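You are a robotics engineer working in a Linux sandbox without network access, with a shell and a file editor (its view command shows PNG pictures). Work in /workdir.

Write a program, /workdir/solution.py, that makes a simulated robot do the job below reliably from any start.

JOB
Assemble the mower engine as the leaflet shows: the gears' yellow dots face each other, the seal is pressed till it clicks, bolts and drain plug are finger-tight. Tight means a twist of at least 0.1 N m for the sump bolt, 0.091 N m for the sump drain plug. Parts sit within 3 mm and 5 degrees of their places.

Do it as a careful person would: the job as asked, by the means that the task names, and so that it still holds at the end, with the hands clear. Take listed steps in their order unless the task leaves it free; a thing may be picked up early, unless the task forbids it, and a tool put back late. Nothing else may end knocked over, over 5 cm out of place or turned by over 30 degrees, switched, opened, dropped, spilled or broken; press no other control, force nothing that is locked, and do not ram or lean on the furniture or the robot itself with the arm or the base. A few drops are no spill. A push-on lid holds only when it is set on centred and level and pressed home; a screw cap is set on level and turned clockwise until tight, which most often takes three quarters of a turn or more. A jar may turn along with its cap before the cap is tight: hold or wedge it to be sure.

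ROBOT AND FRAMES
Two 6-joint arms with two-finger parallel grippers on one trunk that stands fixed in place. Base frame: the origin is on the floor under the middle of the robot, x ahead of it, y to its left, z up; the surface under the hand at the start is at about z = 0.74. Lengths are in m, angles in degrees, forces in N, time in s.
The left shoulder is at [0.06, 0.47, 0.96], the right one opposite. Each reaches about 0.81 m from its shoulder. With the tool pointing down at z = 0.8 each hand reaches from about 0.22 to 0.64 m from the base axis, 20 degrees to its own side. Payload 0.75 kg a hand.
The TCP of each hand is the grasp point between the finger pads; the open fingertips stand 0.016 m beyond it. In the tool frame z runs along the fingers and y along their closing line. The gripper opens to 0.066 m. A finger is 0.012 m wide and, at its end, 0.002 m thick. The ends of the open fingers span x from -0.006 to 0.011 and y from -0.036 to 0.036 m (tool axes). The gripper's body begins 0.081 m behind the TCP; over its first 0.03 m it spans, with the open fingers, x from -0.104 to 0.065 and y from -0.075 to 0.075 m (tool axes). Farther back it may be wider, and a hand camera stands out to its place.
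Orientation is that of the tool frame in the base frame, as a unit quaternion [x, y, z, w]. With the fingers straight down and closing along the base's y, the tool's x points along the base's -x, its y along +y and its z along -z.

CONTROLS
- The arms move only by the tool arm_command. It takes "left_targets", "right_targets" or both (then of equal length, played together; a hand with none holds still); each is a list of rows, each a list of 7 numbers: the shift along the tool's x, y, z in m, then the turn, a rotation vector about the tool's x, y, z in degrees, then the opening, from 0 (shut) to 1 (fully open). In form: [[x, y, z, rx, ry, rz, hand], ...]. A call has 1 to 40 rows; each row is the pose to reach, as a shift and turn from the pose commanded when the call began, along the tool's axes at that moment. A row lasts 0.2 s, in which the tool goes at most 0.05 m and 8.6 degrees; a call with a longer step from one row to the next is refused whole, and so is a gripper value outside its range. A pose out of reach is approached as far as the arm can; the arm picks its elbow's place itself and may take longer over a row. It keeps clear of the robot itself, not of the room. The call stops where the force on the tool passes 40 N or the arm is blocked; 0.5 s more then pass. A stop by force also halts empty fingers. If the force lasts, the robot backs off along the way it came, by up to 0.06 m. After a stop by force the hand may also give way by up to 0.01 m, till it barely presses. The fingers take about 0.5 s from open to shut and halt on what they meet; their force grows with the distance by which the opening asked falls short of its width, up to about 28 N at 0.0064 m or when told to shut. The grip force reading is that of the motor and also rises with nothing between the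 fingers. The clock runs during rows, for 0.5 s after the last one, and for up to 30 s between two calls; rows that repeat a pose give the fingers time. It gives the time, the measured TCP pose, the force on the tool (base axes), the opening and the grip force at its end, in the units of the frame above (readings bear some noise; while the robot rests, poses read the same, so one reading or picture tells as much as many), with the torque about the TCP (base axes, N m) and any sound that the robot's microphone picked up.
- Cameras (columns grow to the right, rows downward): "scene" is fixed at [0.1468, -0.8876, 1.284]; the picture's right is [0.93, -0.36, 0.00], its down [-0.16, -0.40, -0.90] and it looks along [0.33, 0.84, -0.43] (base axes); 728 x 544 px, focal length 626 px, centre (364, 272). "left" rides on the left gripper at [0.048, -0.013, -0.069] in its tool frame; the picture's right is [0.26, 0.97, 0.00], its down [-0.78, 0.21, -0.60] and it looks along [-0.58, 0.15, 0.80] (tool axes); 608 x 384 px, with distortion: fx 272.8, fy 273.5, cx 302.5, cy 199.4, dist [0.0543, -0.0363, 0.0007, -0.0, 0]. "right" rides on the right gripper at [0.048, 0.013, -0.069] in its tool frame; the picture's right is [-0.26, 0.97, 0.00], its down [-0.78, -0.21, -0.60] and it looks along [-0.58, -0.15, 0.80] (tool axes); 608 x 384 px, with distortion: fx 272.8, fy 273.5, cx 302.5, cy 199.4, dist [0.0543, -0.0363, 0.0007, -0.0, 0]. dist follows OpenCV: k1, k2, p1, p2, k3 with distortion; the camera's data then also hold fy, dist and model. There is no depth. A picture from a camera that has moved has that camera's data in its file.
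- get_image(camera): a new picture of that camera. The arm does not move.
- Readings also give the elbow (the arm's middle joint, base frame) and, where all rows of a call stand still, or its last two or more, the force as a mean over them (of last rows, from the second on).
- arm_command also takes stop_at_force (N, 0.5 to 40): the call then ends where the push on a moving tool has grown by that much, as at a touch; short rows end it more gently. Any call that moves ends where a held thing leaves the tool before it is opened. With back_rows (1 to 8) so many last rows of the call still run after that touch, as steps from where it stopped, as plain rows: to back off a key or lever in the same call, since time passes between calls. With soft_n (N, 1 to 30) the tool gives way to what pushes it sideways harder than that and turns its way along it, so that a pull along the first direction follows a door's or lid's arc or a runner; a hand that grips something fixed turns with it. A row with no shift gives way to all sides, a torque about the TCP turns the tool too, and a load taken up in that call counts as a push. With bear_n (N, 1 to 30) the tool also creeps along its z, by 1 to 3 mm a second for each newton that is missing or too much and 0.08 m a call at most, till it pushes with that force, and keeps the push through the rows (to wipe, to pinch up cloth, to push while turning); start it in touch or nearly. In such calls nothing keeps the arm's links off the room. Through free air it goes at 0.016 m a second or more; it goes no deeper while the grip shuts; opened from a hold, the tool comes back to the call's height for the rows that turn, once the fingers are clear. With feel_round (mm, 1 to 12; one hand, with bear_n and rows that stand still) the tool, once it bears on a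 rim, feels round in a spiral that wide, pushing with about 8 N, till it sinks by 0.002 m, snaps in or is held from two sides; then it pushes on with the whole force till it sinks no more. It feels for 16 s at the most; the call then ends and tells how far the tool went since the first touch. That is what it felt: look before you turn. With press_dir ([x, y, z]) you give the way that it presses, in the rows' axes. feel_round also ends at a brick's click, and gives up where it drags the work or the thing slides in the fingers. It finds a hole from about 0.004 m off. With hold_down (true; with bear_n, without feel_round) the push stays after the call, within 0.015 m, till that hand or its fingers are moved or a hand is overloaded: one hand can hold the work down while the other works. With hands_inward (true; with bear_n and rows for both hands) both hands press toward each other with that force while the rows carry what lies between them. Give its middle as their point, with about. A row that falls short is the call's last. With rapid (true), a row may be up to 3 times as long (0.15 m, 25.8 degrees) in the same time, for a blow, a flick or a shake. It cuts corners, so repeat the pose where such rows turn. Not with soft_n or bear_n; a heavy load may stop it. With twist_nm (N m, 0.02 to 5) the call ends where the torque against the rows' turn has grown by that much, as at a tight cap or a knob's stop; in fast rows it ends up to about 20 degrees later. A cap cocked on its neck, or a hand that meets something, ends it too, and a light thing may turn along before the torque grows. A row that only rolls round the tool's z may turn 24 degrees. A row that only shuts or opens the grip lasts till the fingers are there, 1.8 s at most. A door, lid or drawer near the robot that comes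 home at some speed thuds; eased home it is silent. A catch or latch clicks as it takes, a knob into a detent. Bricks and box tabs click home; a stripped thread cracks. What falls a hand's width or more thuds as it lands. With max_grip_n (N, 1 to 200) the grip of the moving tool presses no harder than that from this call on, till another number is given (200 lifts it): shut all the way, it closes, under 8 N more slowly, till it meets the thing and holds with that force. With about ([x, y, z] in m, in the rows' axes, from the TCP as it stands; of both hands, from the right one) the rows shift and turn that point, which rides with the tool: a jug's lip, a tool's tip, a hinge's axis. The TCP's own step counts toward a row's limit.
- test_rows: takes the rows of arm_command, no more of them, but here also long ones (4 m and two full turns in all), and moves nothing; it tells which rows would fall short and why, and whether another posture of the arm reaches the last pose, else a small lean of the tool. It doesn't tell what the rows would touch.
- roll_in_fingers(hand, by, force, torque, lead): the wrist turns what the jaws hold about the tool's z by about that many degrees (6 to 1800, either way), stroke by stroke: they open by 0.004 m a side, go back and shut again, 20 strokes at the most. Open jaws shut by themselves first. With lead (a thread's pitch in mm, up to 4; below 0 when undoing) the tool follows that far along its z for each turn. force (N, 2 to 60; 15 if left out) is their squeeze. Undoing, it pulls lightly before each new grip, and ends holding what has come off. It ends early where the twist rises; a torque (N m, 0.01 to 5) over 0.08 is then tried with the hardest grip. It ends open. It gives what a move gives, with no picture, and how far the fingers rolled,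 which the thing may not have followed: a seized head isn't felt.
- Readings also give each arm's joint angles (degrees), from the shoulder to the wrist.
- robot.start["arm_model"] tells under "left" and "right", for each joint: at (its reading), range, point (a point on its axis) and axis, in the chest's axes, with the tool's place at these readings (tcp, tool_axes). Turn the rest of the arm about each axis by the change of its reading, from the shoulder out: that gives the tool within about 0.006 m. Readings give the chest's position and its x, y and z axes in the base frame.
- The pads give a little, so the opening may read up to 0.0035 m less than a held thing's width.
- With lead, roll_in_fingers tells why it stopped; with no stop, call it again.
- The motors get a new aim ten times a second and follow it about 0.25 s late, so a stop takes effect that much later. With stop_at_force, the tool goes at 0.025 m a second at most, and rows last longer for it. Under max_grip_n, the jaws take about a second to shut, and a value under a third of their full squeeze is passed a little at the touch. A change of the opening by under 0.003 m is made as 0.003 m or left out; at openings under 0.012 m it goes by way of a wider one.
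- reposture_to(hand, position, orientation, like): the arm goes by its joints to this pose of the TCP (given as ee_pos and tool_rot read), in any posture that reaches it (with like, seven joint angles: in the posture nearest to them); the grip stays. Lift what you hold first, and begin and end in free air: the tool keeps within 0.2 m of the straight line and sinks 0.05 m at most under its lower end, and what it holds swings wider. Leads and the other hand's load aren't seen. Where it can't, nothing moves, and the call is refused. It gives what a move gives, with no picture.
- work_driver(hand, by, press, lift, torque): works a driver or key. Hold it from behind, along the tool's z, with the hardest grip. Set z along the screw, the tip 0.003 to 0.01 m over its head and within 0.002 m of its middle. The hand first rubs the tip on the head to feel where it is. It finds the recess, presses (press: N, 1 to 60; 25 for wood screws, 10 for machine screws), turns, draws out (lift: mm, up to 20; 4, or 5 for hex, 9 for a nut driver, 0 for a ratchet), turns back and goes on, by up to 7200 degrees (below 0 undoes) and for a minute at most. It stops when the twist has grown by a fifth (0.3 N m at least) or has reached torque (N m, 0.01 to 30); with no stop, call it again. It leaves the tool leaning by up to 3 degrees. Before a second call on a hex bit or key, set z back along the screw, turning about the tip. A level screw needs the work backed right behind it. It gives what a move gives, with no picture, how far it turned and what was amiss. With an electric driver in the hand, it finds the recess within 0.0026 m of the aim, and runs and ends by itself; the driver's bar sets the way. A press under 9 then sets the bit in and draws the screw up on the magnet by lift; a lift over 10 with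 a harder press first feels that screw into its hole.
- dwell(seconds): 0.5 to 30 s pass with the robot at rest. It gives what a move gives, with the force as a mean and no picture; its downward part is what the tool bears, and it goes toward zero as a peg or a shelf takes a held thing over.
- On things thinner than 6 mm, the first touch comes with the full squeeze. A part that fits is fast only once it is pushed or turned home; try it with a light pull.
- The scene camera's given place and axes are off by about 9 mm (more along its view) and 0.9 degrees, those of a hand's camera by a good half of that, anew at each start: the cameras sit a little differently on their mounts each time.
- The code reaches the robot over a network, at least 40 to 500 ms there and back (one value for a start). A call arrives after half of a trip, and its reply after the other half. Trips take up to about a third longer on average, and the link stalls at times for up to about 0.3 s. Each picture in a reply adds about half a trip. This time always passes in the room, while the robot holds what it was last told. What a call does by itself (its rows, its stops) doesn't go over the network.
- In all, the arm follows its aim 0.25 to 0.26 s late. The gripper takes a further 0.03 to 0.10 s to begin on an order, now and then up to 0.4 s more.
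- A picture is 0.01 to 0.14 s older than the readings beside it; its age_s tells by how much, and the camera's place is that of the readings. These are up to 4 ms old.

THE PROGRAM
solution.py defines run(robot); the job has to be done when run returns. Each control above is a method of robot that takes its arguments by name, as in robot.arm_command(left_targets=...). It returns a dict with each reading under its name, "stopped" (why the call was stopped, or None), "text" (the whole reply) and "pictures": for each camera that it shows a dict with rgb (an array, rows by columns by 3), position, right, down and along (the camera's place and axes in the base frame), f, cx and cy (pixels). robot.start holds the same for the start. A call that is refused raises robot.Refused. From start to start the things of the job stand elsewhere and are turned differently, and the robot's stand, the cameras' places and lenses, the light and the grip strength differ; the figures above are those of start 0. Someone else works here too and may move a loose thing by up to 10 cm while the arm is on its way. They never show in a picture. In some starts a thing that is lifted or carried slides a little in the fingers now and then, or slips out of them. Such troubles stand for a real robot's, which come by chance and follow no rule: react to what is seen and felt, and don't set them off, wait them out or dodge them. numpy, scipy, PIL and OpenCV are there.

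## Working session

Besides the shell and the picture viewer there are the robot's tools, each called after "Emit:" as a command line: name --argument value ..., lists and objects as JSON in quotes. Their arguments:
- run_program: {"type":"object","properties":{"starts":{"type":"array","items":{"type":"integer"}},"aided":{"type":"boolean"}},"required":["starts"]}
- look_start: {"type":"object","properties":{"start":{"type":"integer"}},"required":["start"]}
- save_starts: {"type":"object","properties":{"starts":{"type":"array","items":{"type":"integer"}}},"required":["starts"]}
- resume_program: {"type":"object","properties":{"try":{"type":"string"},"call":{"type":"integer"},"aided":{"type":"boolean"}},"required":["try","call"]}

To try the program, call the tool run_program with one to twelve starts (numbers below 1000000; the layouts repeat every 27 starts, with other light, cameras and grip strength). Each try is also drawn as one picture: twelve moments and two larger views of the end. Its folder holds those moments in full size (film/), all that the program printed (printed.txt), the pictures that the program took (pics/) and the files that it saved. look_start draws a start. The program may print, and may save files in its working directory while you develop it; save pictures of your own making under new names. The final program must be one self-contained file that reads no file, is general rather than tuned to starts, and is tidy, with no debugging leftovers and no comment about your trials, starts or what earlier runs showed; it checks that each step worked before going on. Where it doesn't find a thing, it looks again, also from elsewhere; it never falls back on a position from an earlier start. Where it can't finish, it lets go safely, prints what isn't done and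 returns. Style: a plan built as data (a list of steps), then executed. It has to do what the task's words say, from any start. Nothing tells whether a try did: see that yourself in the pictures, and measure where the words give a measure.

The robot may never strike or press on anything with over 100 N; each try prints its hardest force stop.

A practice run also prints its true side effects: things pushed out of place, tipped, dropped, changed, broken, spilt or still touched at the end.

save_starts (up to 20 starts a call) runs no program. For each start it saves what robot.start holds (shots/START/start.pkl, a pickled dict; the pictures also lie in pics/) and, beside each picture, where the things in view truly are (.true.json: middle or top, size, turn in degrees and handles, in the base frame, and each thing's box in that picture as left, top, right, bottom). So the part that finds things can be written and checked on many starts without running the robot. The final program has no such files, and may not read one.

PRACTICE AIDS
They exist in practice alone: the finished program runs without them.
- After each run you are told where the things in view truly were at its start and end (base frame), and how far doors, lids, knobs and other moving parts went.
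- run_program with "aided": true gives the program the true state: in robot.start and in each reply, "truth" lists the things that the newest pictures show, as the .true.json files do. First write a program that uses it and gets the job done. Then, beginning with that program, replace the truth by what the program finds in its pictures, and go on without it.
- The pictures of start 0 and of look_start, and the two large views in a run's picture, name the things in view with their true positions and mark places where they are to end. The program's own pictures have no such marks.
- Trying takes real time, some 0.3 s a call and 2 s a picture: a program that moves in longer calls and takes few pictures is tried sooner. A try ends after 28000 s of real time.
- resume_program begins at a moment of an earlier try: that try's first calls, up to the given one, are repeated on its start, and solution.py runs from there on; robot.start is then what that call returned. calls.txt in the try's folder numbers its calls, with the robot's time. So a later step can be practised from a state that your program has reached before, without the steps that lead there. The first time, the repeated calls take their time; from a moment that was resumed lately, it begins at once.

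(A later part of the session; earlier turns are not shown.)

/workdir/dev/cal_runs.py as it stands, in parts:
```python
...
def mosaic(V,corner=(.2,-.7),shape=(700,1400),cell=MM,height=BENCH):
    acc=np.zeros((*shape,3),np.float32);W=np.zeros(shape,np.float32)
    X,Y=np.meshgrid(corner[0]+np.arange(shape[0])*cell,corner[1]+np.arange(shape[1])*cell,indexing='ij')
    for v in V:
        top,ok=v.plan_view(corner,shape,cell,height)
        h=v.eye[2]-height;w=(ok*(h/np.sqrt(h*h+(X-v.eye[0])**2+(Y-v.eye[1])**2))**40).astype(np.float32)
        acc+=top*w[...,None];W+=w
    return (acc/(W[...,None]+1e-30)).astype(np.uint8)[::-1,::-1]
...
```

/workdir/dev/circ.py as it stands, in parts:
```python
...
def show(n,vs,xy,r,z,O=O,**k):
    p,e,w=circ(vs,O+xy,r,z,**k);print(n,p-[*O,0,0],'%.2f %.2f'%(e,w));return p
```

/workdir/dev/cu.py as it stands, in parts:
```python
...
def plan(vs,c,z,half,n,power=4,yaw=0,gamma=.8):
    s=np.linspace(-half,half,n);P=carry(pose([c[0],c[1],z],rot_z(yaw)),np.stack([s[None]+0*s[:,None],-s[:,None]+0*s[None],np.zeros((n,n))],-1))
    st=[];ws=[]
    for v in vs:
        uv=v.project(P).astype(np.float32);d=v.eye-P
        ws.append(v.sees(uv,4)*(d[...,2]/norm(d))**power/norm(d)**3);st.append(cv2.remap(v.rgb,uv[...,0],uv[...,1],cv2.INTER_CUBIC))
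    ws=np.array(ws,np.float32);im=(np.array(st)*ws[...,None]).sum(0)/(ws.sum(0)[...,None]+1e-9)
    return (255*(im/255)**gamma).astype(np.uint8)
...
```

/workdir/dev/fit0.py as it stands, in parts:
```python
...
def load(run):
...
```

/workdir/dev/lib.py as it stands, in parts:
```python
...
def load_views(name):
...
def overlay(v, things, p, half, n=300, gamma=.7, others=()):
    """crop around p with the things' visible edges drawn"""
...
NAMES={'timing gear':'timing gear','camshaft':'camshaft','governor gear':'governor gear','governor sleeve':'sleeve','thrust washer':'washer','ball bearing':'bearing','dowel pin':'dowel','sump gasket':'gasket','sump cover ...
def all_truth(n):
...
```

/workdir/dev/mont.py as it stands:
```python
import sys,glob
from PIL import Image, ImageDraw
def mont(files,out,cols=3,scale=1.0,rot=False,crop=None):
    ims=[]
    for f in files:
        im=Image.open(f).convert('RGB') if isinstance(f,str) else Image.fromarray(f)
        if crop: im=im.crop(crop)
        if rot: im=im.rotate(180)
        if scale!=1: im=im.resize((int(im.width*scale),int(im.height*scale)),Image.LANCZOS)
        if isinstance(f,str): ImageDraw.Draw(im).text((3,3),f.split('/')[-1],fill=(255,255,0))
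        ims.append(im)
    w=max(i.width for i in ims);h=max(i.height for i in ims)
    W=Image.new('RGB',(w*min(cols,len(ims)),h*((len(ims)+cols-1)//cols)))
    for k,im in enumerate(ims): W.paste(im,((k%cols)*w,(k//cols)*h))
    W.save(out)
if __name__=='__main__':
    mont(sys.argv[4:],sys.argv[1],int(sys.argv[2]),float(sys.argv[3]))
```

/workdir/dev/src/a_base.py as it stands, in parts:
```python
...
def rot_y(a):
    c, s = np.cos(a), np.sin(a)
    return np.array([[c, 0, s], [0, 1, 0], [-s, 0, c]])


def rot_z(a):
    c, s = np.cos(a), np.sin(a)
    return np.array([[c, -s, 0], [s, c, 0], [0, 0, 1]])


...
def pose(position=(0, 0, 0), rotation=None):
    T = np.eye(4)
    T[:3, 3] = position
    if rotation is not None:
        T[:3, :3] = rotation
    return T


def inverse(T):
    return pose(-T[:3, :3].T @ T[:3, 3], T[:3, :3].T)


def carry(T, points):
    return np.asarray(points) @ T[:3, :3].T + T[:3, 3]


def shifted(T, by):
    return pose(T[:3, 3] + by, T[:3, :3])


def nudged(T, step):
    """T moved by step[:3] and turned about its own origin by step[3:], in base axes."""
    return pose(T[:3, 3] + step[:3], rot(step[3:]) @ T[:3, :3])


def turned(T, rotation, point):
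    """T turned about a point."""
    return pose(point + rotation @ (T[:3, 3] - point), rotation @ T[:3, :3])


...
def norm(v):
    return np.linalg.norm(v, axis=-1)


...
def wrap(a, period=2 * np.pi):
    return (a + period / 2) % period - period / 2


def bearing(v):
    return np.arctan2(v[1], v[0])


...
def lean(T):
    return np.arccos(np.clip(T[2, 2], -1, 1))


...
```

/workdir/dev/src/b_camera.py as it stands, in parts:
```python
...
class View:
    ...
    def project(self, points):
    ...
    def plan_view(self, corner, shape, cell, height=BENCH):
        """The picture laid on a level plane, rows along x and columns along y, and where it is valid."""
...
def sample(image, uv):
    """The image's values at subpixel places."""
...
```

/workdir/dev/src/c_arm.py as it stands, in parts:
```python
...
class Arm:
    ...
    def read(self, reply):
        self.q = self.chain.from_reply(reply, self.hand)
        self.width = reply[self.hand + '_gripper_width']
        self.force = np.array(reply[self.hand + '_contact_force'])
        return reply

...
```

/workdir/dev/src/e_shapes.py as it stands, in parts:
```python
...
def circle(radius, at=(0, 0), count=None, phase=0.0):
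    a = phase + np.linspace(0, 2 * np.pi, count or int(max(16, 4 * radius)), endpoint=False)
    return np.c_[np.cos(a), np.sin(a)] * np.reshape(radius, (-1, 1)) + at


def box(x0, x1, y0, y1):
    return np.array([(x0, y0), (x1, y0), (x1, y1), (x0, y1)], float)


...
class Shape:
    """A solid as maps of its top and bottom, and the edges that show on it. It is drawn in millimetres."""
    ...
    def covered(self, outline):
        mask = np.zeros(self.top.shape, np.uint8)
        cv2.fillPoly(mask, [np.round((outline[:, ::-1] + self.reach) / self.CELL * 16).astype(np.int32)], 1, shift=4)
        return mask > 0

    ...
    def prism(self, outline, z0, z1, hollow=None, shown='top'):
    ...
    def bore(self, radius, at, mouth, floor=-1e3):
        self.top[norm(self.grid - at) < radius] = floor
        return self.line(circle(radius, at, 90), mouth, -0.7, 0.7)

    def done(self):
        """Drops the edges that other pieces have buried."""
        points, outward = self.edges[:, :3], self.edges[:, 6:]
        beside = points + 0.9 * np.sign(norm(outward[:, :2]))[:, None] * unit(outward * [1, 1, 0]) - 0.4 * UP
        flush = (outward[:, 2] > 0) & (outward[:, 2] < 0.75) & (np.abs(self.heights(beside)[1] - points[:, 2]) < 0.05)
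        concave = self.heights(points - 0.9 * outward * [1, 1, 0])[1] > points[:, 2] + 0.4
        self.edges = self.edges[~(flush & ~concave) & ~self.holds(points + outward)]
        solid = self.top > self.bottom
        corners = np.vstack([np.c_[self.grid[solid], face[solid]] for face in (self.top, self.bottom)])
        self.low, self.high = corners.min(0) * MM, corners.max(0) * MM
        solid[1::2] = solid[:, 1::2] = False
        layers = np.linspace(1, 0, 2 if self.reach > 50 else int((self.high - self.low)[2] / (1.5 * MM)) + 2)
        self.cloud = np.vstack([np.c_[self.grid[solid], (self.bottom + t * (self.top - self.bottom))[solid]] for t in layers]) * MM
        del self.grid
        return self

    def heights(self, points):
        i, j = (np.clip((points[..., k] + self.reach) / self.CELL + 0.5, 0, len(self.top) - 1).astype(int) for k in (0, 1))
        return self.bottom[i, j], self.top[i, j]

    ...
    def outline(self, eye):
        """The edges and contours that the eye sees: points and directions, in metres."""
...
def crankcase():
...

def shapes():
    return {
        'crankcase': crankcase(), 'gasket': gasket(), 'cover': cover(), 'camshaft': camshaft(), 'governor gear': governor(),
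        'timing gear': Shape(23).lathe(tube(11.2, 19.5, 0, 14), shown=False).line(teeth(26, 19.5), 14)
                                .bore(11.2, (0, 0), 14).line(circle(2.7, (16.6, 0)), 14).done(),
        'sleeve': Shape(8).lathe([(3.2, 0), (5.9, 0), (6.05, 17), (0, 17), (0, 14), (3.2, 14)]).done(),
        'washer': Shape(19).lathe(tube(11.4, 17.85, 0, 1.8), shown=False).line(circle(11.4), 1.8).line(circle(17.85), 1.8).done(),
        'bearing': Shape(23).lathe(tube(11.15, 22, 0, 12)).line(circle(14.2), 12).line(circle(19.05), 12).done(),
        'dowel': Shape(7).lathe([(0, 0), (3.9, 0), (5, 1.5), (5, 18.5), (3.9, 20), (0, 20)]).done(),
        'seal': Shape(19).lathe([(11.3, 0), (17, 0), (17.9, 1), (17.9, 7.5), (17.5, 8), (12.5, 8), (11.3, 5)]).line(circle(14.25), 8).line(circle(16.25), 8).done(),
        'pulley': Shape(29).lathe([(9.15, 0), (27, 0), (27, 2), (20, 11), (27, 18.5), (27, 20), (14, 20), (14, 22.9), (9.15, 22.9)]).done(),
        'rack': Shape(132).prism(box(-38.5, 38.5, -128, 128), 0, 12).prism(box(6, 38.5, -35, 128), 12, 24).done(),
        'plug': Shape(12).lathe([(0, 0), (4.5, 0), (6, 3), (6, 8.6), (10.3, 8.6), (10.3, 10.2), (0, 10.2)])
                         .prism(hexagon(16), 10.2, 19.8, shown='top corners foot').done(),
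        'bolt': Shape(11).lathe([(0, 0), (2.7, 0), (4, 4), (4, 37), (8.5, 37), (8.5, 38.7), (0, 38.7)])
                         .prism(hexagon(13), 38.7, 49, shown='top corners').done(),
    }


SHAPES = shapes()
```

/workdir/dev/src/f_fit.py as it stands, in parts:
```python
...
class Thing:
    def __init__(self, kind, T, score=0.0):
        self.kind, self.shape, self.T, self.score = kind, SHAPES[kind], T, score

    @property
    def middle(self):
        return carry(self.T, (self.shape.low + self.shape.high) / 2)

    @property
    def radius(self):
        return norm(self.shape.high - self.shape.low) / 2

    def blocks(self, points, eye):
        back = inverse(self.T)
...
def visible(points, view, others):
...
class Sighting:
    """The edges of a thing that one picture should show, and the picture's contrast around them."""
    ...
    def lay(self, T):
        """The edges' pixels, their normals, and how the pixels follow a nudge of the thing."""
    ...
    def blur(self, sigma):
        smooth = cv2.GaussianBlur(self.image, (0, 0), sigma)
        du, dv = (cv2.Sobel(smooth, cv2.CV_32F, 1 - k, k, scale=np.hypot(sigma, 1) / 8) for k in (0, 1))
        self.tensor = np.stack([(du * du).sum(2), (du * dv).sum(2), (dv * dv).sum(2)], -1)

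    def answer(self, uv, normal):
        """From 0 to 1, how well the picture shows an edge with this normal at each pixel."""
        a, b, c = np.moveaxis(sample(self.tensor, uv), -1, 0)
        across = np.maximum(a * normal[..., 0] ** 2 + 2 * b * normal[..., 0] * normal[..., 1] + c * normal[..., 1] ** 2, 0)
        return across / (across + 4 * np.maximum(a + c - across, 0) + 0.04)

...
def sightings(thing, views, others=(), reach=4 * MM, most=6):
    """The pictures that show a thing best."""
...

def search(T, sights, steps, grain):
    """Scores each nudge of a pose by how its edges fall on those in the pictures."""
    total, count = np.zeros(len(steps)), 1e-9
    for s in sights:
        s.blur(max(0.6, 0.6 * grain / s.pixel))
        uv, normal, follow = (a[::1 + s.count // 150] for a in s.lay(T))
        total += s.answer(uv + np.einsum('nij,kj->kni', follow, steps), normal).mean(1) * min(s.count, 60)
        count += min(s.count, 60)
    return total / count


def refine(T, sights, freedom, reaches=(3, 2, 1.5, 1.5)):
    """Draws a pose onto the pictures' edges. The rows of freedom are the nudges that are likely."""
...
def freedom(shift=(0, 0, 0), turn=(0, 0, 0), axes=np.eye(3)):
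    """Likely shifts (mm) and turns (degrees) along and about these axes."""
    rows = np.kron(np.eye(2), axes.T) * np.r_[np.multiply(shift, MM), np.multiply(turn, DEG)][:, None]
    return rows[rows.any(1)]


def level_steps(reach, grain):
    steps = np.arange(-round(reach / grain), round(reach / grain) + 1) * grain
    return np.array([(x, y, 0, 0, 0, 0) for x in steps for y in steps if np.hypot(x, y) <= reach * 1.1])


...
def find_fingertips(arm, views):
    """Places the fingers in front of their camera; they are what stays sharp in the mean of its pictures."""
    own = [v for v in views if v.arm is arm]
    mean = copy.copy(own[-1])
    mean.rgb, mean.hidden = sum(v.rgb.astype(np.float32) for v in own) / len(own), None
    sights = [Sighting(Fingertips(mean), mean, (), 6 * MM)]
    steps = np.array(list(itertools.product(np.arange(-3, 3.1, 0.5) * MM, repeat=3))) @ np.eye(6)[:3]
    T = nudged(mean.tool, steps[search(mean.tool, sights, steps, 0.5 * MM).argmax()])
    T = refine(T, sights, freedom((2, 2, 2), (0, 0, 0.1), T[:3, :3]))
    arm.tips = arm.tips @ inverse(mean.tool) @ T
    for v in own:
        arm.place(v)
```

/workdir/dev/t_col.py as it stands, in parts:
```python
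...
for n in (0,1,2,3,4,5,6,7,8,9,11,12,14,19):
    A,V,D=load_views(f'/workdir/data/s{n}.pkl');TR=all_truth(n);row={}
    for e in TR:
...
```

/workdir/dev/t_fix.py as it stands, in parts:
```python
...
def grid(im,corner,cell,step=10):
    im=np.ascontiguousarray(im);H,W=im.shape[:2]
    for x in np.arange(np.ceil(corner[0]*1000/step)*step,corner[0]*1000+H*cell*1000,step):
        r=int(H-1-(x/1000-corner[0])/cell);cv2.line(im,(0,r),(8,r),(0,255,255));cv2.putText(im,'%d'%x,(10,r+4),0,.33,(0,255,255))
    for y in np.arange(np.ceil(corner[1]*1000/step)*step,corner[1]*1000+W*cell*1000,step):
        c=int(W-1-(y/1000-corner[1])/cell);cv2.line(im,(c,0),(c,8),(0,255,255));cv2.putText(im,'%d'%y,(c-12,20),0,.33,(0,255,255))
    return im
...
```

View /workdir/v/p.png

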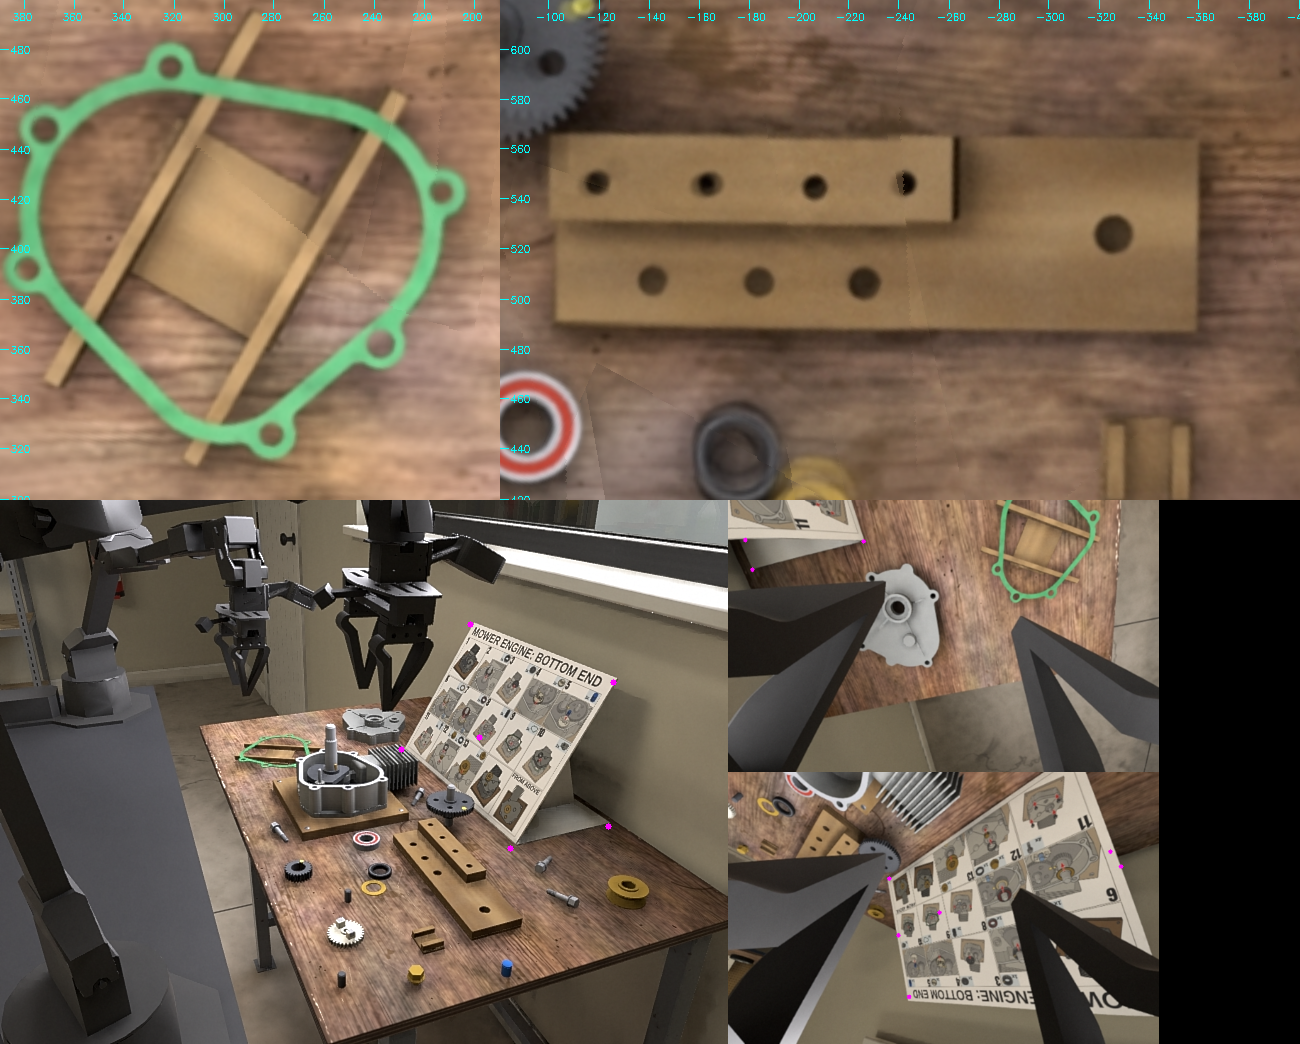

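```bash
cd /workdir/dev; python - <<'EOF'
s=open('src/e_shapes.py').read()
s=s.replace("""        'rack': Shape(132).prism(box(-38.5, 38.5, -128, 128), 0, 12).prism(box(6, 38.5, -35, 128), 12, 24).done(),
""","")
s=s.replace("""        'crankcase': crankcase(), 'gasket'""","""        'leaflet': leaflet(), 'rack': rack(), 'gasket stand': stand(170, 64, 13.3, 55), 'washer stand': stand(30, 26, 8, 30),
        'crankcase': crankcase(), 'gasket'""")
s=s.replace('''def shapes():''','''def leaflet():
    shape = Shape(215).prism(box(0, 193, -210, 210), 0, 2)
    for x in range(8, 150, 4):
        within = shape.covered(box(x - 6, x + 4, -210, 210))
        shape.top[within] = x * 1.73
    return shape.done()


def rack():
    shape = Shape(132).prism(box(-38.5, 38.5, -128, 128), 0, 12).prism(box(6, 38.5, -32, 128), 12, 24).bore(7.5, (0, -94.5), 12, 5)
    for y in (5, 47, 89):
        shape.bore(5.7, (-20.5, y), 12, 3)
    return shape.done()


def stand(length, span, height, plate):
    shape = Shape(length / 2 + 5).prism(box(-plate / 2, plate / 2, -span / 2, span / 2), 0, 3, shown='')
    for y in (-span / 2, span / 2):
        shape.prism(box(-length / 2, length / 2, y - 3.5, y + 3.5), 0, height)
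    return shape.done()


def shapes():''')
s=s.replace("""        del self.grid
""","""        flat = (solid & (cv2.morphologyEx(self.top, cv2.MORPH_GRADIENT, np.ones((5, 5))) < 1.5)).nonzero()
        self.faces = np.c_[self.grid[flat], self.top[flat]][::1 + len(flat[0]) // 200] * MM
        del self.grid
""")
open('src/e_shapes.py','w').write(s)

s=open('src/f_fit.py').read()
s=s.replace('''def search(T, sights, steps, grain):
    """Scores each nudge of a pose by how its edges fall on those in the pictures."""
    total, count = np.zeros(len(steps)), 1e-9
    for s in sights:
        s.blur(max(0.6, 0.6 * grain / s.pixel))
        uv, normal, follow = (a[::1 + s.count // 150] for a in s.lay(T))
        total += s.answer(uv + np.einsum('nij,kj->kni', follow, steps), normal).mean(1) * min(s.count, 60)
        count += min(s.count, 60)
    return total / count
''','''def search(poses, sights, steps=np.zeros((1, 6)), grain=0.0):
    """Of these poses with each of these nudges, the one whose edges fall best on those in the pictures, and its score."""
    total, count = np.zeros((len(poses), len(steps))), 1e-9
    for s in sights:
        s.blur(max(0.6, 0.6 * grain / s.pixel))
        for scores, T in zip(total, poses):
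            uv, normal, follow = (a[::1 + s.count // 150] for a in s.lay(T))
            scores += s.answer(uv + (follow @ steps.T).transpose(2, 0, 1), normal).mean(1) * min(s.count, 60)
        count += min(s.count, 60)
    i, j = np.unravel_index(total.argmax(), total.shape)
    return nudged(poses[i], steps[j]), total[i, j] / count
''')
s=s.replace('''def level_steps(reach, grain):
    steps = np.arange(-round(reach / grain), round(reach / grain) + 1) * grain
    return np.array([(x, y, 0, 0, 0, 0) for x in steps for y in steps if np.hypot(x, y) <= reach * 1.1])
''','''def lattice(reach, grain, rises=(0,)):
    """Level shifts within reach, at each of these rises."""
    steps = np.arange(-round(reach / grain), round(reach / grain) + 1) * grain
    return np.array([(x, y, z, 0, 0, 0) for x in steps for y in steps for z in rises if np.hypot(x, y) <= reach * 1.1])
''')
s=s.replace('''    steps = np.array(list(itertools.product(np.arange(-3, 3.1, 0.5) * MM, repeat=3))) @ np.eye(6)[:3]
    T = nudged(mean.tool, steps[search(mean.tool, sights, steps, 0.5 * MM).argmax()])
''','''    T, _ = search([mean.tool], sights, lattice(3.5 * MM, 0.5 * MM, np.arange(-3, 3.1, 0.5) * MM), 0.5 * MM)
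''')
s=s.replace("""        self.kind, self.shape, self.T, self.score = kind, SHAPES[kind], T, score
""","""        self.kind, self.shape, self.T, self.score = kind, SHAPES[kind], T, score

    def at(self, T):
        return Thing(self.kind, T)

    def points(self, count=300):
        return carry(self.T, self.shape.cloud[::(len(self.shape.cloud) // count) | 1])

    def holds(self, points):
        return self.shape.holds(carry(inverse(self.T), points) / MM)
""")
open('src/f_fit.py','w').write(s)
EOF
cat > src/g_find.py <<'EOF'


# ---------------------------------------------------------------------------- finding things

# Chromas against that of the bench, and how widely each strays.
GREY, BLUE, GREEN = (-0.24, -0.25, 0.13), (-0.85, -0.72, 0.4), (-0.7, 0.12, 0.3)
YELLOW, RED, TAN = (-0.05, 0.52, 0.2), (0.3, -0.2, 0.3), (0.0, 0.28, 0.13)

# How a kind looks: its colour, how many times it repeats in a turn (0: round), the leans (degrees)
# at which it comes to rest, the score of its edges when it fits, and the radius (mm) of its dot.
Looks = namedtuple('Looks', 'colour repeats leans score dot', defaults=(0,))
LOOKS = {
    'crankcase': Looks(GREY, 1, (0,), 0.78), 'leaflet': Looks(GREY, 1, (0,), 0.6), 'cover': Looks(GREY, 1, (0,), 0.78),
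    'rack': Looks(TAN, 1, (0,), 0.7), 'gasket stand': Looks(TAN, 2, (0,), 0.7), 'gasket': Looks(GREEN, 1, (0,), 0.83),
    'camshaft': Looks(GREY, 1, (0, 49.5, 126), 0.57, 34), 'pulley': Looks(YELLOW, 0, (0,), 0.79),
    'bearing': Looks(RED, 0, (0,), 0.88), 'washer': Looks(YELLOW, 0, (0,), 0.88), 'sleeve': Looks(BLUE, 0, (0, 90), 0.8),
    'governor gear': Looks(GREY, 2, (0,), 0.55), 'timing gear': Looks(GREY, 1, (0,), 0.55, 16.6),
    'seal': Looks(GREY, 0, (0,), 0.86), 'plug': Looks(YELLOW, 6, (0, 104, 55), 0.6),
    'washer stand': Looks(TAN, 2, (0,), 0.65), 'bolt': Looks(GREY, 6, (82,), 0.6), 'dowel': Looks(GREY, 0, (0, 90), 0.65),
}
COUNTS = {kind: {'bolt': 4, 'dowel': 2}.get(kind, 1) for kind in LOOKS}


def likeness(tint, colour):
    return np.exp(-((tint[..., 0] - colour[0]) ** 2 + (tint[..., 1] - colour[1]) ** 2) / (2 * colour[2] ** 2))


def resting(kind, turn, tilt=0.0):
    """A thing that rests on the bench with its middle over the origin."""
    thing = Thing(kind, pose(rotation=rot_z(turn) @ rot_y(tilt)))
    return thing.at(shifted(thing.T, [*-thing.middle[:2], BENCH - thing.points(3000)[:, 2].min()]))


class Plan:
    """The bench from above, layer by layer: the level edges and the colours that the pictures agree on."""

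    def __init__(self, views, corner, size):
        self.views, self.corner, self.shape = views, np.array(corner), np.round(np.divide(size, 2 * MM)).astype(int) * 2
        self.layers = {}

    def layer(self, height, cell=1):
        """Edges as vectors of twice their angle, and tints, at this many millimetres."""
        if (height, cell) not in self.layers:
            self.layers[height, cell] = self.gather(height) if cell == 1 else \
                cv2.resize(self.layer(height), None, fx=1 / cell, fy=1 / cell, interpolation=cv2.INTER_AREA)
        return self.layers[height, cell]

    def gather(self, height):
        total = np.zeros((*self.shape, 5), np.float32)
        for view in self.views:
            over = view.eye[2] - BENCH - height * MM
            first, last = (np.clip((view.eye[:2] + k * over - self.corner) / MM, 0, self.shape).astype(int) for k in (-1.3, 1.3))
            if (last - first).min() < 8:
                continue
            corner = self.corner + first * MM
            top, valid = view.plan_view(corner, last - first, MM, BENCH + height * MM)
            smooth = cv2.GaussianBlur(np.sqrt(top + np.float32(6)) @ Sighting.BLEND.T, (0, 0), 0.7)
            dx, dy = (cv2.Sobel(smooth, cv2.CV_32F, k, 1 - k, scale=1 / 8) for k in (0, 1))
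            xx, xy, yy = (np.einsum('ijk,ijk->ij', a, b) for a, b in ((dx, dx), (dx, dy), (dy, dy)))
            x, y = (((corner[k] - view.eye[k] + np.arange((last - first)[k]) * MM) / over) ** 2 for k in (0, 1))
            weight = (valid / (1 + x[:, None] + y) ** 3 / over ** 2).astype(np.float32)
            share = weight / (xx + yy + 0.1)
            total[first[0]:last[0], first[1]:last[1]] += np.dstack(
                [(yy - xx) * share, -2 * xy * share, view.tint(top)[..., :2] * weight[..., None], weight])
        return total[..., :4] / (total[..., 4:] + 0.1)

    def match(self, thing, cell):
        """How well a thing's edges and colour fit with it over each cell instead of over the origin."""
        half = int(thing.radius / MM / cell) + 8

        def stamp(points, values):
            kernel = np.zeros((2 * half + 1,) * 2, np.float32)
            np.add.at(kernel, tuple(np.round(points[:, :2] / MM / cell).astype(int).T + half), values)
            return kernel

        def layer_of(points):
            return int(np.median(points[:, 2] - BENCH) / MM / 4 + 0.5) * 4

        points, along = thing.shape.outline(carry(inverse(thing.T), thing.middle + UP))
        points, along = carry(thing.T, points), along @ thing.T[:3, :3].T
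        height = layer_of(points)
        near = np.abs(points[:, 2] - BENCH - height * MM) < 6 * MM
        layer, angle = self.layer(height, cell), 2 * bearing(along[near].T)
        body = thing.points(20000)
        inside = (stamp(body[np.abs(body[:, 2] - BENCH - height * MM) < 10 * MM], 1) > 0).astype(np.float32)
        whole = (stamp(body, 1) > 0).astype(np.float32)
        around = cv2.dilate(whole, np.ones((3, 3)), iterations=5) - cv2.dilate(whole, np.ones((3, 3)))
        terms = [(likeness(layer[..., 2:], LOOKS[thing.kind].colour), inside / inside.sum() - 0.8 * around / around.sum()),
                 (layer[..., 0], stamp(points[near], np.cos(angle) / len(angle))),
                 (layer[..., 1], stamp(points[near], np.sin(angle) / len(angle)))]
        return sum(cv2.filter2D(image, -1, kernel, borderType=cv2.BORDER_CONSTANT) for image, kernel in terms)

    def guesses(self, kind, tilt, known, count):
        """The likeliest poses of a kind at one lean, apart from where known things are."""
        looks, size = LOOKS[kind], Thing(kind, pose()).radius
        cell = 2 if size > 30 * MM else 1
        whole = 2 * np.pi / (1 if tilt else looks.repeats) if tilt or (looks.repeats and not looks.dot and size > 20 * MM) else 1e-3
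        trials = [resting(kind, turn, tilt) for turn in np.arange(0, whole, max(4 * DEG, min(4 * MM / size, 15 * DEG)))]
        best, which = -1.0, 0
        for i, trial in enumerate(trials):
            score = self.match(trial, cell)
            best, which = np.maximum(best, score), np.where(score > best, i, which)
        peaks = np.argwhere((best == cv2.dilate(best, np.ones((13, 13)))) & (best > 0.2))
        things = (trials[which[i, j]].at(shifted(trials[which[i, j]].T, [*(self.corner + (np.array([i, j]) * cell + (cell - 1) / 2) * MM), 0]))
                  for i, j in peaks[np.argsort(-best[tuple(peaks.T)])])
        return list(itertools.islice((thing for thing in things if overlap(thing, known) < 0.75), count))


def overlap(thing, others):
    """The share of a thing that lies in others, or under them."""
    points = thing.points(150)
    inside = np.zeros(len(points), bool)
    for other in others:
        if other is not thing and norm(other.middle - thing.middle) < other.radius + thing.radius:
            local = carry(inverse(other.T), points) / MM
            inside |= other.holds(points) if lean(other.T) > 0.3 else local[:, 2] < other.shape.heights(local)[1] - 1
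    return inside.mean()


def tints(points, sights, others):
    """The mean tint at each of these points, and which of them are seen."""
    total, count = np.zeros((len(points), 3)), np.zeros(len(points))
    for s in sights:
        seen = visible(points, s.view, others)
        total[seen] += s.view.tint(sample(s.view.rgb, s.view.project(points[seen])))
        count += seen
    return total / np.maximum(count, 1)[:, None], count > 0


def spun(T, angle):
    return T @ pose(rotation=rot_z(angle))


def face_dot(thing, sights, others):
    """Turns a gear's pose so that its dot lies on the yellow one."""
    turns = np.arange(0, 360, 2) * DEG
    ring = np.c_[circle(LOOKS[thing.kind].dot * MM, count=180), np.full(180, thing.shape.faces[:, 2].min() + MM)]
    tint, seen = tints(carry(thing.T, ring), sights, others)
    yellow = np.clip(tint[:, 1] - np.median(tint[seen, 1]) - 0.15, 0, None) * seen if seen.any() else 0 * turns
    peak = turns[(yellow + np.roll(yellow, 1) + np.roll(yellow, -1)).argmax()]
    near = wrap(turns - peak)
    weight = yellow * (np.abs(near) < 4.5 / LOOKS[thing.kind].dot)
    return spun(thing.T, peak + (weight @ near) / (weight.sum() + 1e-9)), yellow.max() > 0.1


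def rate(thing, sights, others):
    """About 1 for a thing whose edges and colour the pictures show."""
    looks = LOOKS[thing.kind]
    body = thing.shape.faces if lean(thing.T) < 0.3 else thing.shape.cloud[::len(thing.shape.cloud) // 150 | 1]
    tint, seen = tints(carry(thing.T, body) + 0.5 * MM * UP, sights, [o for o in others if o is not thing])
    colour = likeness(tint[seen], looks.colour).mean() if seen.any() else 0.0
    thing.parts = search([thing.T], sights)[1], colour  #dev
    return search([thing.T], sights)[1] / looks.score * min(1.0, 0.3 + colour / (0.7 if looks.colour is not RED else 0.5))


def fit(thing, views, others, reach=4 * MM, rises=(0,), respin=True):
    """The thing where the pictures show it, within reach of where it is thought to be."""
    looks, fitted = LOOKS[thing.kind], thing.at(thing.T)
    others = [o for o in others if o is not thing]
    lying, grain = lean(thing.T) > 20 * DEG, max(MM, reach / 5)
    sights = sightings(fitted, views, others, reach + max(rises) + thing.radius / 5)
    if not sights:
        return fitted
    poses = [fitted.T]
    if lying or (looks.repeats and not looks.dot and thing.radius > 20 * MM):
        poses = [turned(fitted.T, rot_z(k * grain / thing.radius), thing.middle) for k in range(-3, 4)]
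    if respin and looks.dot:
        poses = [spun(T, k * 0.6 / looks.dot) for T in poses for k in range(-3, 5)][::3 if lying else 2]
    fitted.T, _ = search(poses, sights, lattice(reach, grain, rises), grain)
    dotted = True
    for _ in range(2):
        if respin and looks.dot:
            fitted.T, dotted = face_dot(fitted, sights, others)
        elif respin and looks.repeats == 6:
            fitted.T, _ = search([spun(fitted.T, k * 10 * DEG) for k in range(6)], sights, lattice(MM, MM))
        sights = sightings(fitted, views, others)
        raised = len(sights) > 1 and (lying or fitted.T[2, 3] > BENCH + MM)
        likely = freedom((2, 2, 1.5 if raised else 0.2), (2, 2, 3) if raised else (0, 0, 3 * bool(looks.repeats)))
        if lying and looks.repeats:
            likely = np.vstack([likely, np.r_[0, 0, 0, fitted.T[:3, 2] * 4 * DEG]])
        fitted.T = refine(fitted.T, sights, likely)
    fitted.score = rate(fitted, sights, others) * (1.0 if dotted else 0.7)
    return fitted


def find(plan, kind, count, known):
    """The best fitting things of a kind, best first, that do not lie in known things or in each other."""
    size = Thing(kind, pose()).radius
    rises = np.arange(0, 25, 2) * MM if size < 100 * MM or kind == 'gasket' else (0,)
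    fits = []
    for tilt in LOOKS[kind].leans:
        for guess in plan.guesses(kind, tilt * DEG, known, count + (1 if size > 80 * MM else 4)):
            for tried in {(0,), tuple(rises)}:
                thing = fit(guess, plan.views, known, rises=tried)
                raised = thing.points()[:, 2].min() > BENCH + 3 * MM
                held_up = not raised or overlap(thing.at(shifted(thing.T, -4 * MM * UP)), known) > 0
                thing.score *= 1.0 if held_up and not raised else 0.93 if held_up else 0.7
                fits.append(thing)
    found = []
    for thing in sorted(fits, key=lambda t: -t.score):
        if overlap(thing, known + found) < 0.3 and all(norm(thing.middle - f.middle) > 8 * MM for f in found):
            found.append(thing)
    return found
EOF
cat > t_find.py <<'EOF'
from lib import *
from cal_runs import mosaic
for n in map(int,sys.argv[1:]):
  A,V,D=load_views(f'/workdir/data/s{n}.pkl');TR=all_truth(n);t=time.time()
  P=Plan(V,(.2,-.66),(.7,1.26));K=[];print('== start',n)
  for kind in LOOKS:
    F=find(P,kind,COUNTS[kind],K);out=[]
    for i,f in enumerate(F[:COUNTS[kind]+1]):
        own=[e for e in TR if NAMES[e['name']]==kind]
        d=min([norm(e['centre']-f.middle) for e in own] or [0]);
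        out.append('%s%.2f(%.2f %.2f) z%.0f l%.0f %s'%('' if i<COUNTS[kind] else '| ',f.score,*getattr(f,'parts',(0,0)),(f.points()[:,2].min()-BENCH)/MM,lean(f.T)/DEG,'' if d<.012 else '?(%.2f,%.2f)'%tuple(f.middle[:2])))
    K+=F[:COUNTS[kind]]
    print('%-13s'%kind,'  '.join(out),' t%.0f'%(time.time()-t))
  pickle.dump([(k.kind,k.T,k.score) for k in K],open(f'/workdir/data/k{n}.pkl','wb'))
  im=np.ascontiguousarray(mosaic(V))
  for k in K:
    for p in carry(k.T,k.shape.outline(carry(inverse(k.T),k.middle+UP))[0]): cv2.circle(im,(int(1399-(p[1]+.7)/MM),int(699-(p[0]-.2)/MM)),0,(255,0,255))
    cv2.putText(im,k.kind[:6],(int(1399-(k.middle[1]+.7)/MM)+8,int(699-(k.middle[0]-.2)/MM)-12),0,.45,(0,255,255))
  cv2.imwrite(f'/workdir/v/f{n}.png',im[...,::-1])
EOF
export OMP_NUM_THREADS=1 OPENBLAS_NUM_THREADS=1; python t_find.py 0 & python t_find.py 9 > /tmp/o11; wait; cat /tmp/o11
```

```text
== start 0
crankcase     1.02(0.79 0.66) z-0 l0   | 0.26(0.24 0.39) z-0 l0   t4
leaflet       1.60(0.96 0.61) z-0 l0   t8
cover         1.01(0.79 0.97) z-0 l0   t13
rack          0.90(0.73 0.39) z0 l0   t17
gasket stand  0.81(0.77 0.30) z-0 l0   | 0.41(0.65 0.10) z-0 l0   t19
gasket        0.93(0.83 0.96) z13 l0   | 0.27(0.35 0.27) z12 l0 ?(0.39,0.26)  t24
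camshaft      0.96(0.55 0.92) z2 l0   | 0.36(0.30 0.97) z1 l0 ?(0.41,0.03)  t37
pulley        0.92(0.73 0.92) z0 l0   | 0.19(0.50 0.00) z-0 l0 ?(0.45,-0.09)  t39
bearing       1.04(0.91 0.62) z-0 l0   | 0.59(0.57 0.31) z-0 l0 ?(0.44,-0.17)  t40
washer        1.03(0.91 0.95) z0 l0   | 0.28(0.82 0.00) z-0 l0 ?(0.44,-0.18)  t40
sleeve        0.97(0.77 0.96) z0 l0   | 0.33(0.85 0.01) z-0 l0 ?(0.51,-0.14)  t46
governor gear 0.75(0.41 0.86) z-0 l0   | 0.49(0.27 0.62) z0 l0 ?(0.44,-0.17)  t48
timing gear   1.01(0.56 0.89) z0 l0   | 0.44(0.35 0.77) z-0 l0 ?(0.44,-0.17)  t49
seal          0.99(0.85 0.97) z1 l0   | 0.23(0.65 0.00) z0 l0 ?(0.41,-0.21)  t50
plug          1.03(0.62 0.95) z0 l0   | 0.32(0.33 0.19) z3 l105 ?(0.50,-0.23)  t58
washer stand  0.89(0.59 0.48) z-1 l0   | 0.60(0.39 0.51) z2 l2   t60
bolt          0.97(0.58 0.95) z1 l83   0.95(0.57 0.90) z2 l82 ?(0.59,0.01)  0.91(0.54 0.85) z2 l83   0.87(0.52 0.91) z1 l83   t66
dowel         1.01(0.66 0.95) z0 l0   0.98(0.64 0.93) z0 l0   | 0.40(0.26 0.85) z1 l90 ?(0.21,0.14)  t69
== start 9
crankcase     1.04(0.81 0.61) z0 l0   | 0.26(0.26 0.35) z-0 l0   t4
leaflet       1.50(0.97 0.43) z1 l0   t8
cover         1.00(0.78 0.72) z0 l0   t13
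rack          0.54(0.63 0.21) z1 l0   | 0.28(0.35 0.19) z-0 l0   t17
gasket stand  0.55(0.76 0.14) z0 l0   t19
gasket        0.94(0.84 0.89) z13 l0   | 0.21(0.27 0.27) z12 l1 ?(0.24,0.44)  t24
camshaft      0.90(0.52 0.77) z2 l50   | 0.35(0.20 0.56) z1 l0   t37
pulley        1.00(0.79 0.86) z-0 l0   | 0.17(0.46 0.00) z0 l0 ?(0.26,0.23)  t39
bearing       1.01(0.89 0.65) z-0 l0   | 0.53(0.54 0.28) z0 l0 ?(0.34,-0.35)  t40
washer        1.02(0.90 0.90) z0 l0   | 0.29(0.84 0.00) z-1 l0 ?(0.34,-0.35)  t40
sleeve        1.00(0.80 0.90) z0 l0   | 0.36(0.46 0.24) z2 l87 ?(0.28,-0.04)  t46
governor gear 0.74(0.40 0.97) z0 l0   | 0.25(0.21 0.25) z0 l0 ?(0.56,-0.28)  t48
timing gear   1.08(0.59 0.54) z0 l0   | 0.40(0.31 0.79) z-0 l0 ?(0.34,-0.36)  t49
seal          1.01(0.87 0.75) z0 l0   t50
plug          1.18(0.71 0.86) z0 l0   | 0.27(0.54 0.00) z-0 l0 ?(0.27,0.23)  t58
washer stand  0.61(0.40 0.50) z-0 l0   | 0.58(0.38 0.48) z-0 l0   t60
bolt          1.18(0.71 0.71) z2 l81   1.04(0.62 0.94) z1 l82   0.98(0.59 0.88) z1 l83   0.93(0.56 0.74) z0 l84 ?(0.37,-0.05)  | 0.21(0.13 0.75) z2 l82 ?(0.33,-0.59)  t66
dowel         1.06(0.69 0.68) z0 l0   0.90(0.58 0.92) z0 l0   | 0.63(0.41 0.72) z-1 l91 ?(0.26,0.23)  t70
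```

View /workdir/v/f9.png

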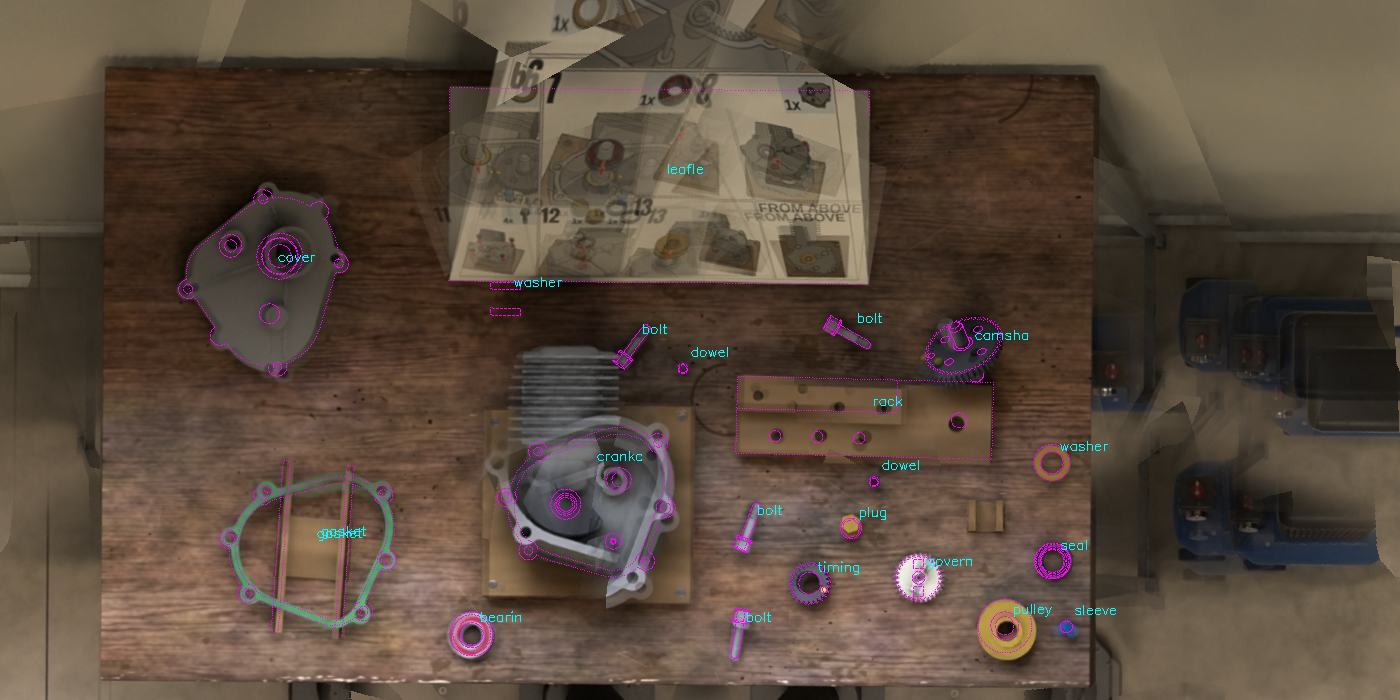

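```bash
cd /workdir/dev; cat > t_chk.py <<'EOF'
from lib import *
ims=[]
for n in (0,9):
    A,V,D=load_views(f'/workdir/data/s{n}.pkl');K=[Thing(*k) for k in pickle.load(open(f'/workdir/data/k{n}.pkl','rb'))]
    for k in K:
        if k.kind in('rack','gasket stand','washer stand'):
            s=sightings(k,V,K);t,seen=tints(carry(k.T,k.shape.faces)+.0005*UP,s,[o for o in K if o is not k]);print(n,k.kind,np.median(t[seen],0),t[seen].std(0))
        if k.kind in ('governor gear','washer stand','camshaft','plug'):
            s=sightings(k,V,K);ims.append(overlay(s[0].view,[k],k.middle,k.radius*.9,340,others=K))
cv2.imwrite('/workdir/v/p.png',np.vstack([np.hstack(ims[:4]),np.hstack(ims[4:])])[...,::-1])
EOF
python t_chk.py
```

```text
0 rack [-0.03  0.1   0.18] [0.03 0.03 0.25]
0 gasket stand [-0.04  0.09  0.22] [0.05 0.02 0.1 ]
0 washer stand [-0.01  0.11 -0.01] [0.03 0.07 0.21]
9 rack [-0.03  0.04  0.4 ] [0.02 0.04 0.26]
9 gasket stand [-0.07  0.04  0.6 ] [0.06 0.02 0.1 ]
9 washer stand [ 0.11  0.19 -0.53] [0.02 0.06 0.18]
```

View /workdir/v/p.png

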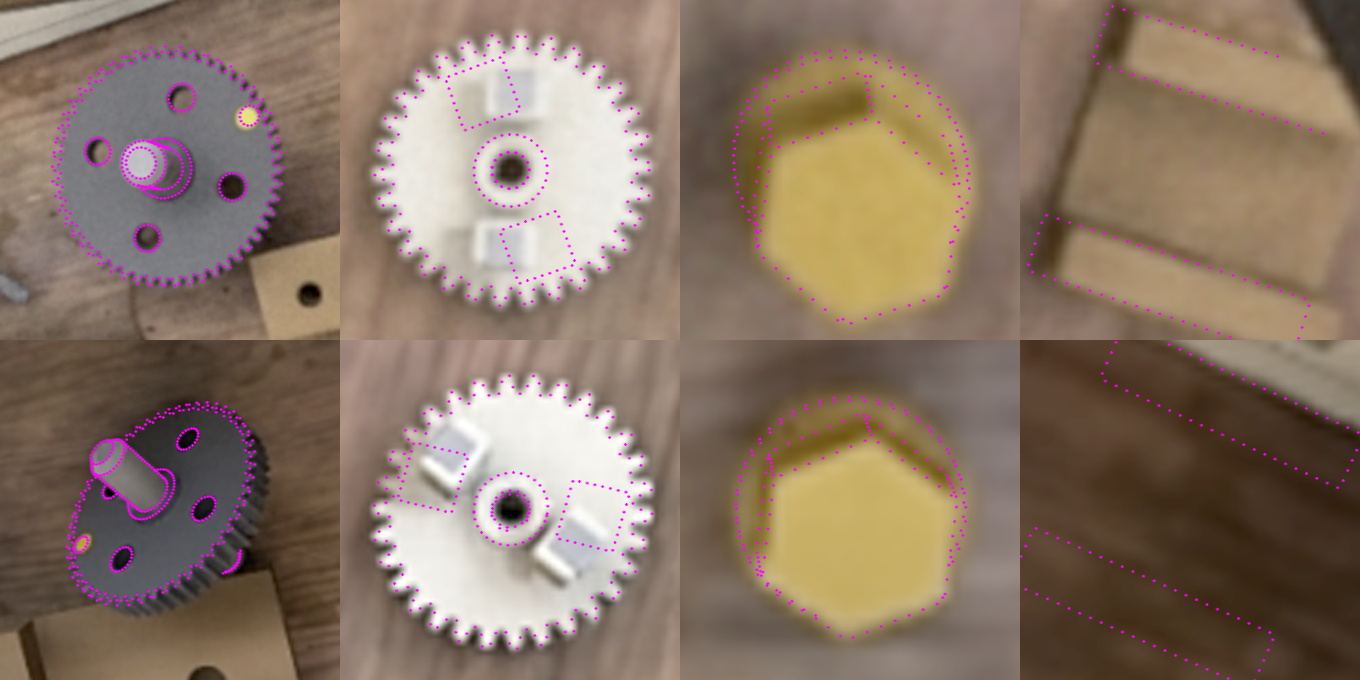

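```bash
cd /workdir/dev; python - <<'EOF'
s=open('src/g_find.py').read()
s=s.replace("YELLOW, RED, TAN = (-0.05, 0.52, 0.2), (0.3, -0.2, 0.3), (0.0, 0.28, 0.13)","YELLOW, RED, WOODEN = (-0.05, 0.52, 0.2), (0.3, -0.2, 0.3), (-0.03, 0.08, 0.2)").replace("TAN","WOODEN")
s=s.replace("'leaflet': Looks(GREY, 1, (0,), 0.6)","'leaflet': Looks(GREY, 1, (0,), 0.9)")
s=s.replace("""        elif respin and looks.repeats == 6:
            fitted.T, _ = search([spun(fitted.T, k * 10 * DEG) for k in range(6)], sights, lattice(MM, MM))
""","""        elif respin and looks.repeats > 1 and looks.colour is not WOODEN:
            turns = np.arange(0, 360 / looks.repeats, 12) * DEG
            fitted.T, _ = search([spun(fitted.T, turn) for turn in turns], sights, lattice(MM, MM))
""")
a=s.index("def find(plan")
s=s[:a]+'''def find(plan, kind, count, known):
    """The best fitting things of a kind, best first, that do not lie in known things or in each other."""
    size = Thing(kind, pose()).radius
    fits, found = [], []
    for tilt in LOOKS[kind].leans:
        for guess in plan.guesses(kind, tilt * DEG, known, count + (1 if size > 80 * MM else 7)):
            thing = fit(guess, plan.views, known)
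            if thing.score < 0.93 or overlap(thing, known) > 0.1:
                fits.append(fit(guess, plan.views, known, rises=np.arange(0, 25, 2) * MM))
                low = fits[-1].at(shifted(fits[-1].T, -4 * MM * UP))
                fits[-1].score *= 0.97 if low.points(3000)[:, 2].min() < BENCH or overlap(low, known) > 0 else 0.7
            fits.append(thing)
            found = []
            for thing in sorted(fits, key=lambda t: -t.score):
                if overlap(thing, known + found) < 0.3 and all(norm(thing.middle - f.middle) > 8 * MM for f in found):
                    found.append(thing)
            if sum(thing.score > 0.85 for thing in found) >= count:
                return found
    return found
'''
open('src/g_find.py','w').write(s)
s=open('src/e_shapes.py').read()
s=s.replace("stand(30, 26, 8, 30)","stand(28, 26, 8, 28)")
open('src/e_shapes.py','w').write(s)
s=open('t_find.py').read()
s=s.replace("f.points()[:,2]","f.points(3000)[:,2]").replace("    print('%-13s'%kind","    if len(F)<COUNTS[kind] or F[COUNTS[kind]-1].score<.87 or '?' in ''.join(out[:COUNTS[kind]]) or any(abs(f.points(3000)[:,2].min()-BENCH)>.0012 for f in F[:COUNTS[kind]] if kind!='gasket') or kind=='dowel': print('%-13s'%kind")
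open('t_find.py','w').write(s)
EOF
export OMP_NUM_THREADS=1 OPENBLAS_NUM_THREADS=1; python t_find.py 0 1 2 3 4 5 6 & python t_find.py 7 8 9 11 12 14 19 > /tmp/o11; wait; cat /tmp/o11
```

```text
== start 0
== start 7Traceback (most recent call last):
  File "/workdir/dev/t_find.py", line 7, in <module>
    F=find(P,kind,COUNTS[kind],K);out=[]
  File "/workdir/dev/src/g_find.py", line 192, in find
    for guess in plan.guesses(kind, tilt * DEG, known, count + (1 if size > 80 * MM else 7)):
                 ~~~~~~~~~~~~^^^^^^^^^^^^^^^^^^^^^^^^^^^^^^^^^^^^^^^^^^^^^^^^^^^^^^^^^^^^^^^
  File "/workdir/dev/src/g_find.py", line 101, in guesses
    score = self.match(trial, cell)
  File "/workdir/dev/src/g_find.py", line 91, in match
    return sum(cv2.filter2D(image, -1, kernel, borderType=cv2.BORDER_CONSWOODENT) for image, kernel in terms)
  File "/workdir/dev/src/g_find.py", line 91, in <genexpr>
    return sum(cv2.filter2D(image, -1, kernel, borderType=cv2.BORDER_CONSWOODENT) for image, kernel in terms)
                                                          ^^^^^^^^^^^^^^^^^^^^^^
AttributeError: module 'cv2' has no attribute 'BORDER_CONSWOODENT'
Traceback (most recent call last):
  File "/workdir/dev/t_find.py", line 7, in <module>
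    F=find(P,kind,COUNTS[kind],K);out=[]
  File "/workdir/dev/src/g_find.py", line 192, in find
    for guess in plan.guesses(kind, tilt * DEG, known, count + (1 if size > 80 * MM else 7)):
                 ~~~~~~~~~~~~^^^^^^^^^^^^^^^^^^^^^^^^^^^^^^^^^^^^^^^^^^^^^^^^^^^^^^^^^^^^^^^
  File "/workdir/dev/src/g_find.py", line 101, in guesses
    score = self.match(trial, cell)
  File "/workdir/dev/src/g_find.py", line 91, in match
    return sum(cv2.filter2D(image, -1, kernel, borderType=cv2.BORDER_CONSWOODENT) for image, kernel in terms)
  File "/workdir/dev/src/g_find.py", line 91, in <genexpr>
    return sum(cv2.filter2D(image, -1, kernel, borderType=cv2.BORDER_CONSWOODENT) for image, kernel in terms)
                                                          ^^^^^^^^^^^^^^^^^^^^^^
AttributeError: module 'cv2' has no attribute 'BORDER_CONSWOODENT'
```

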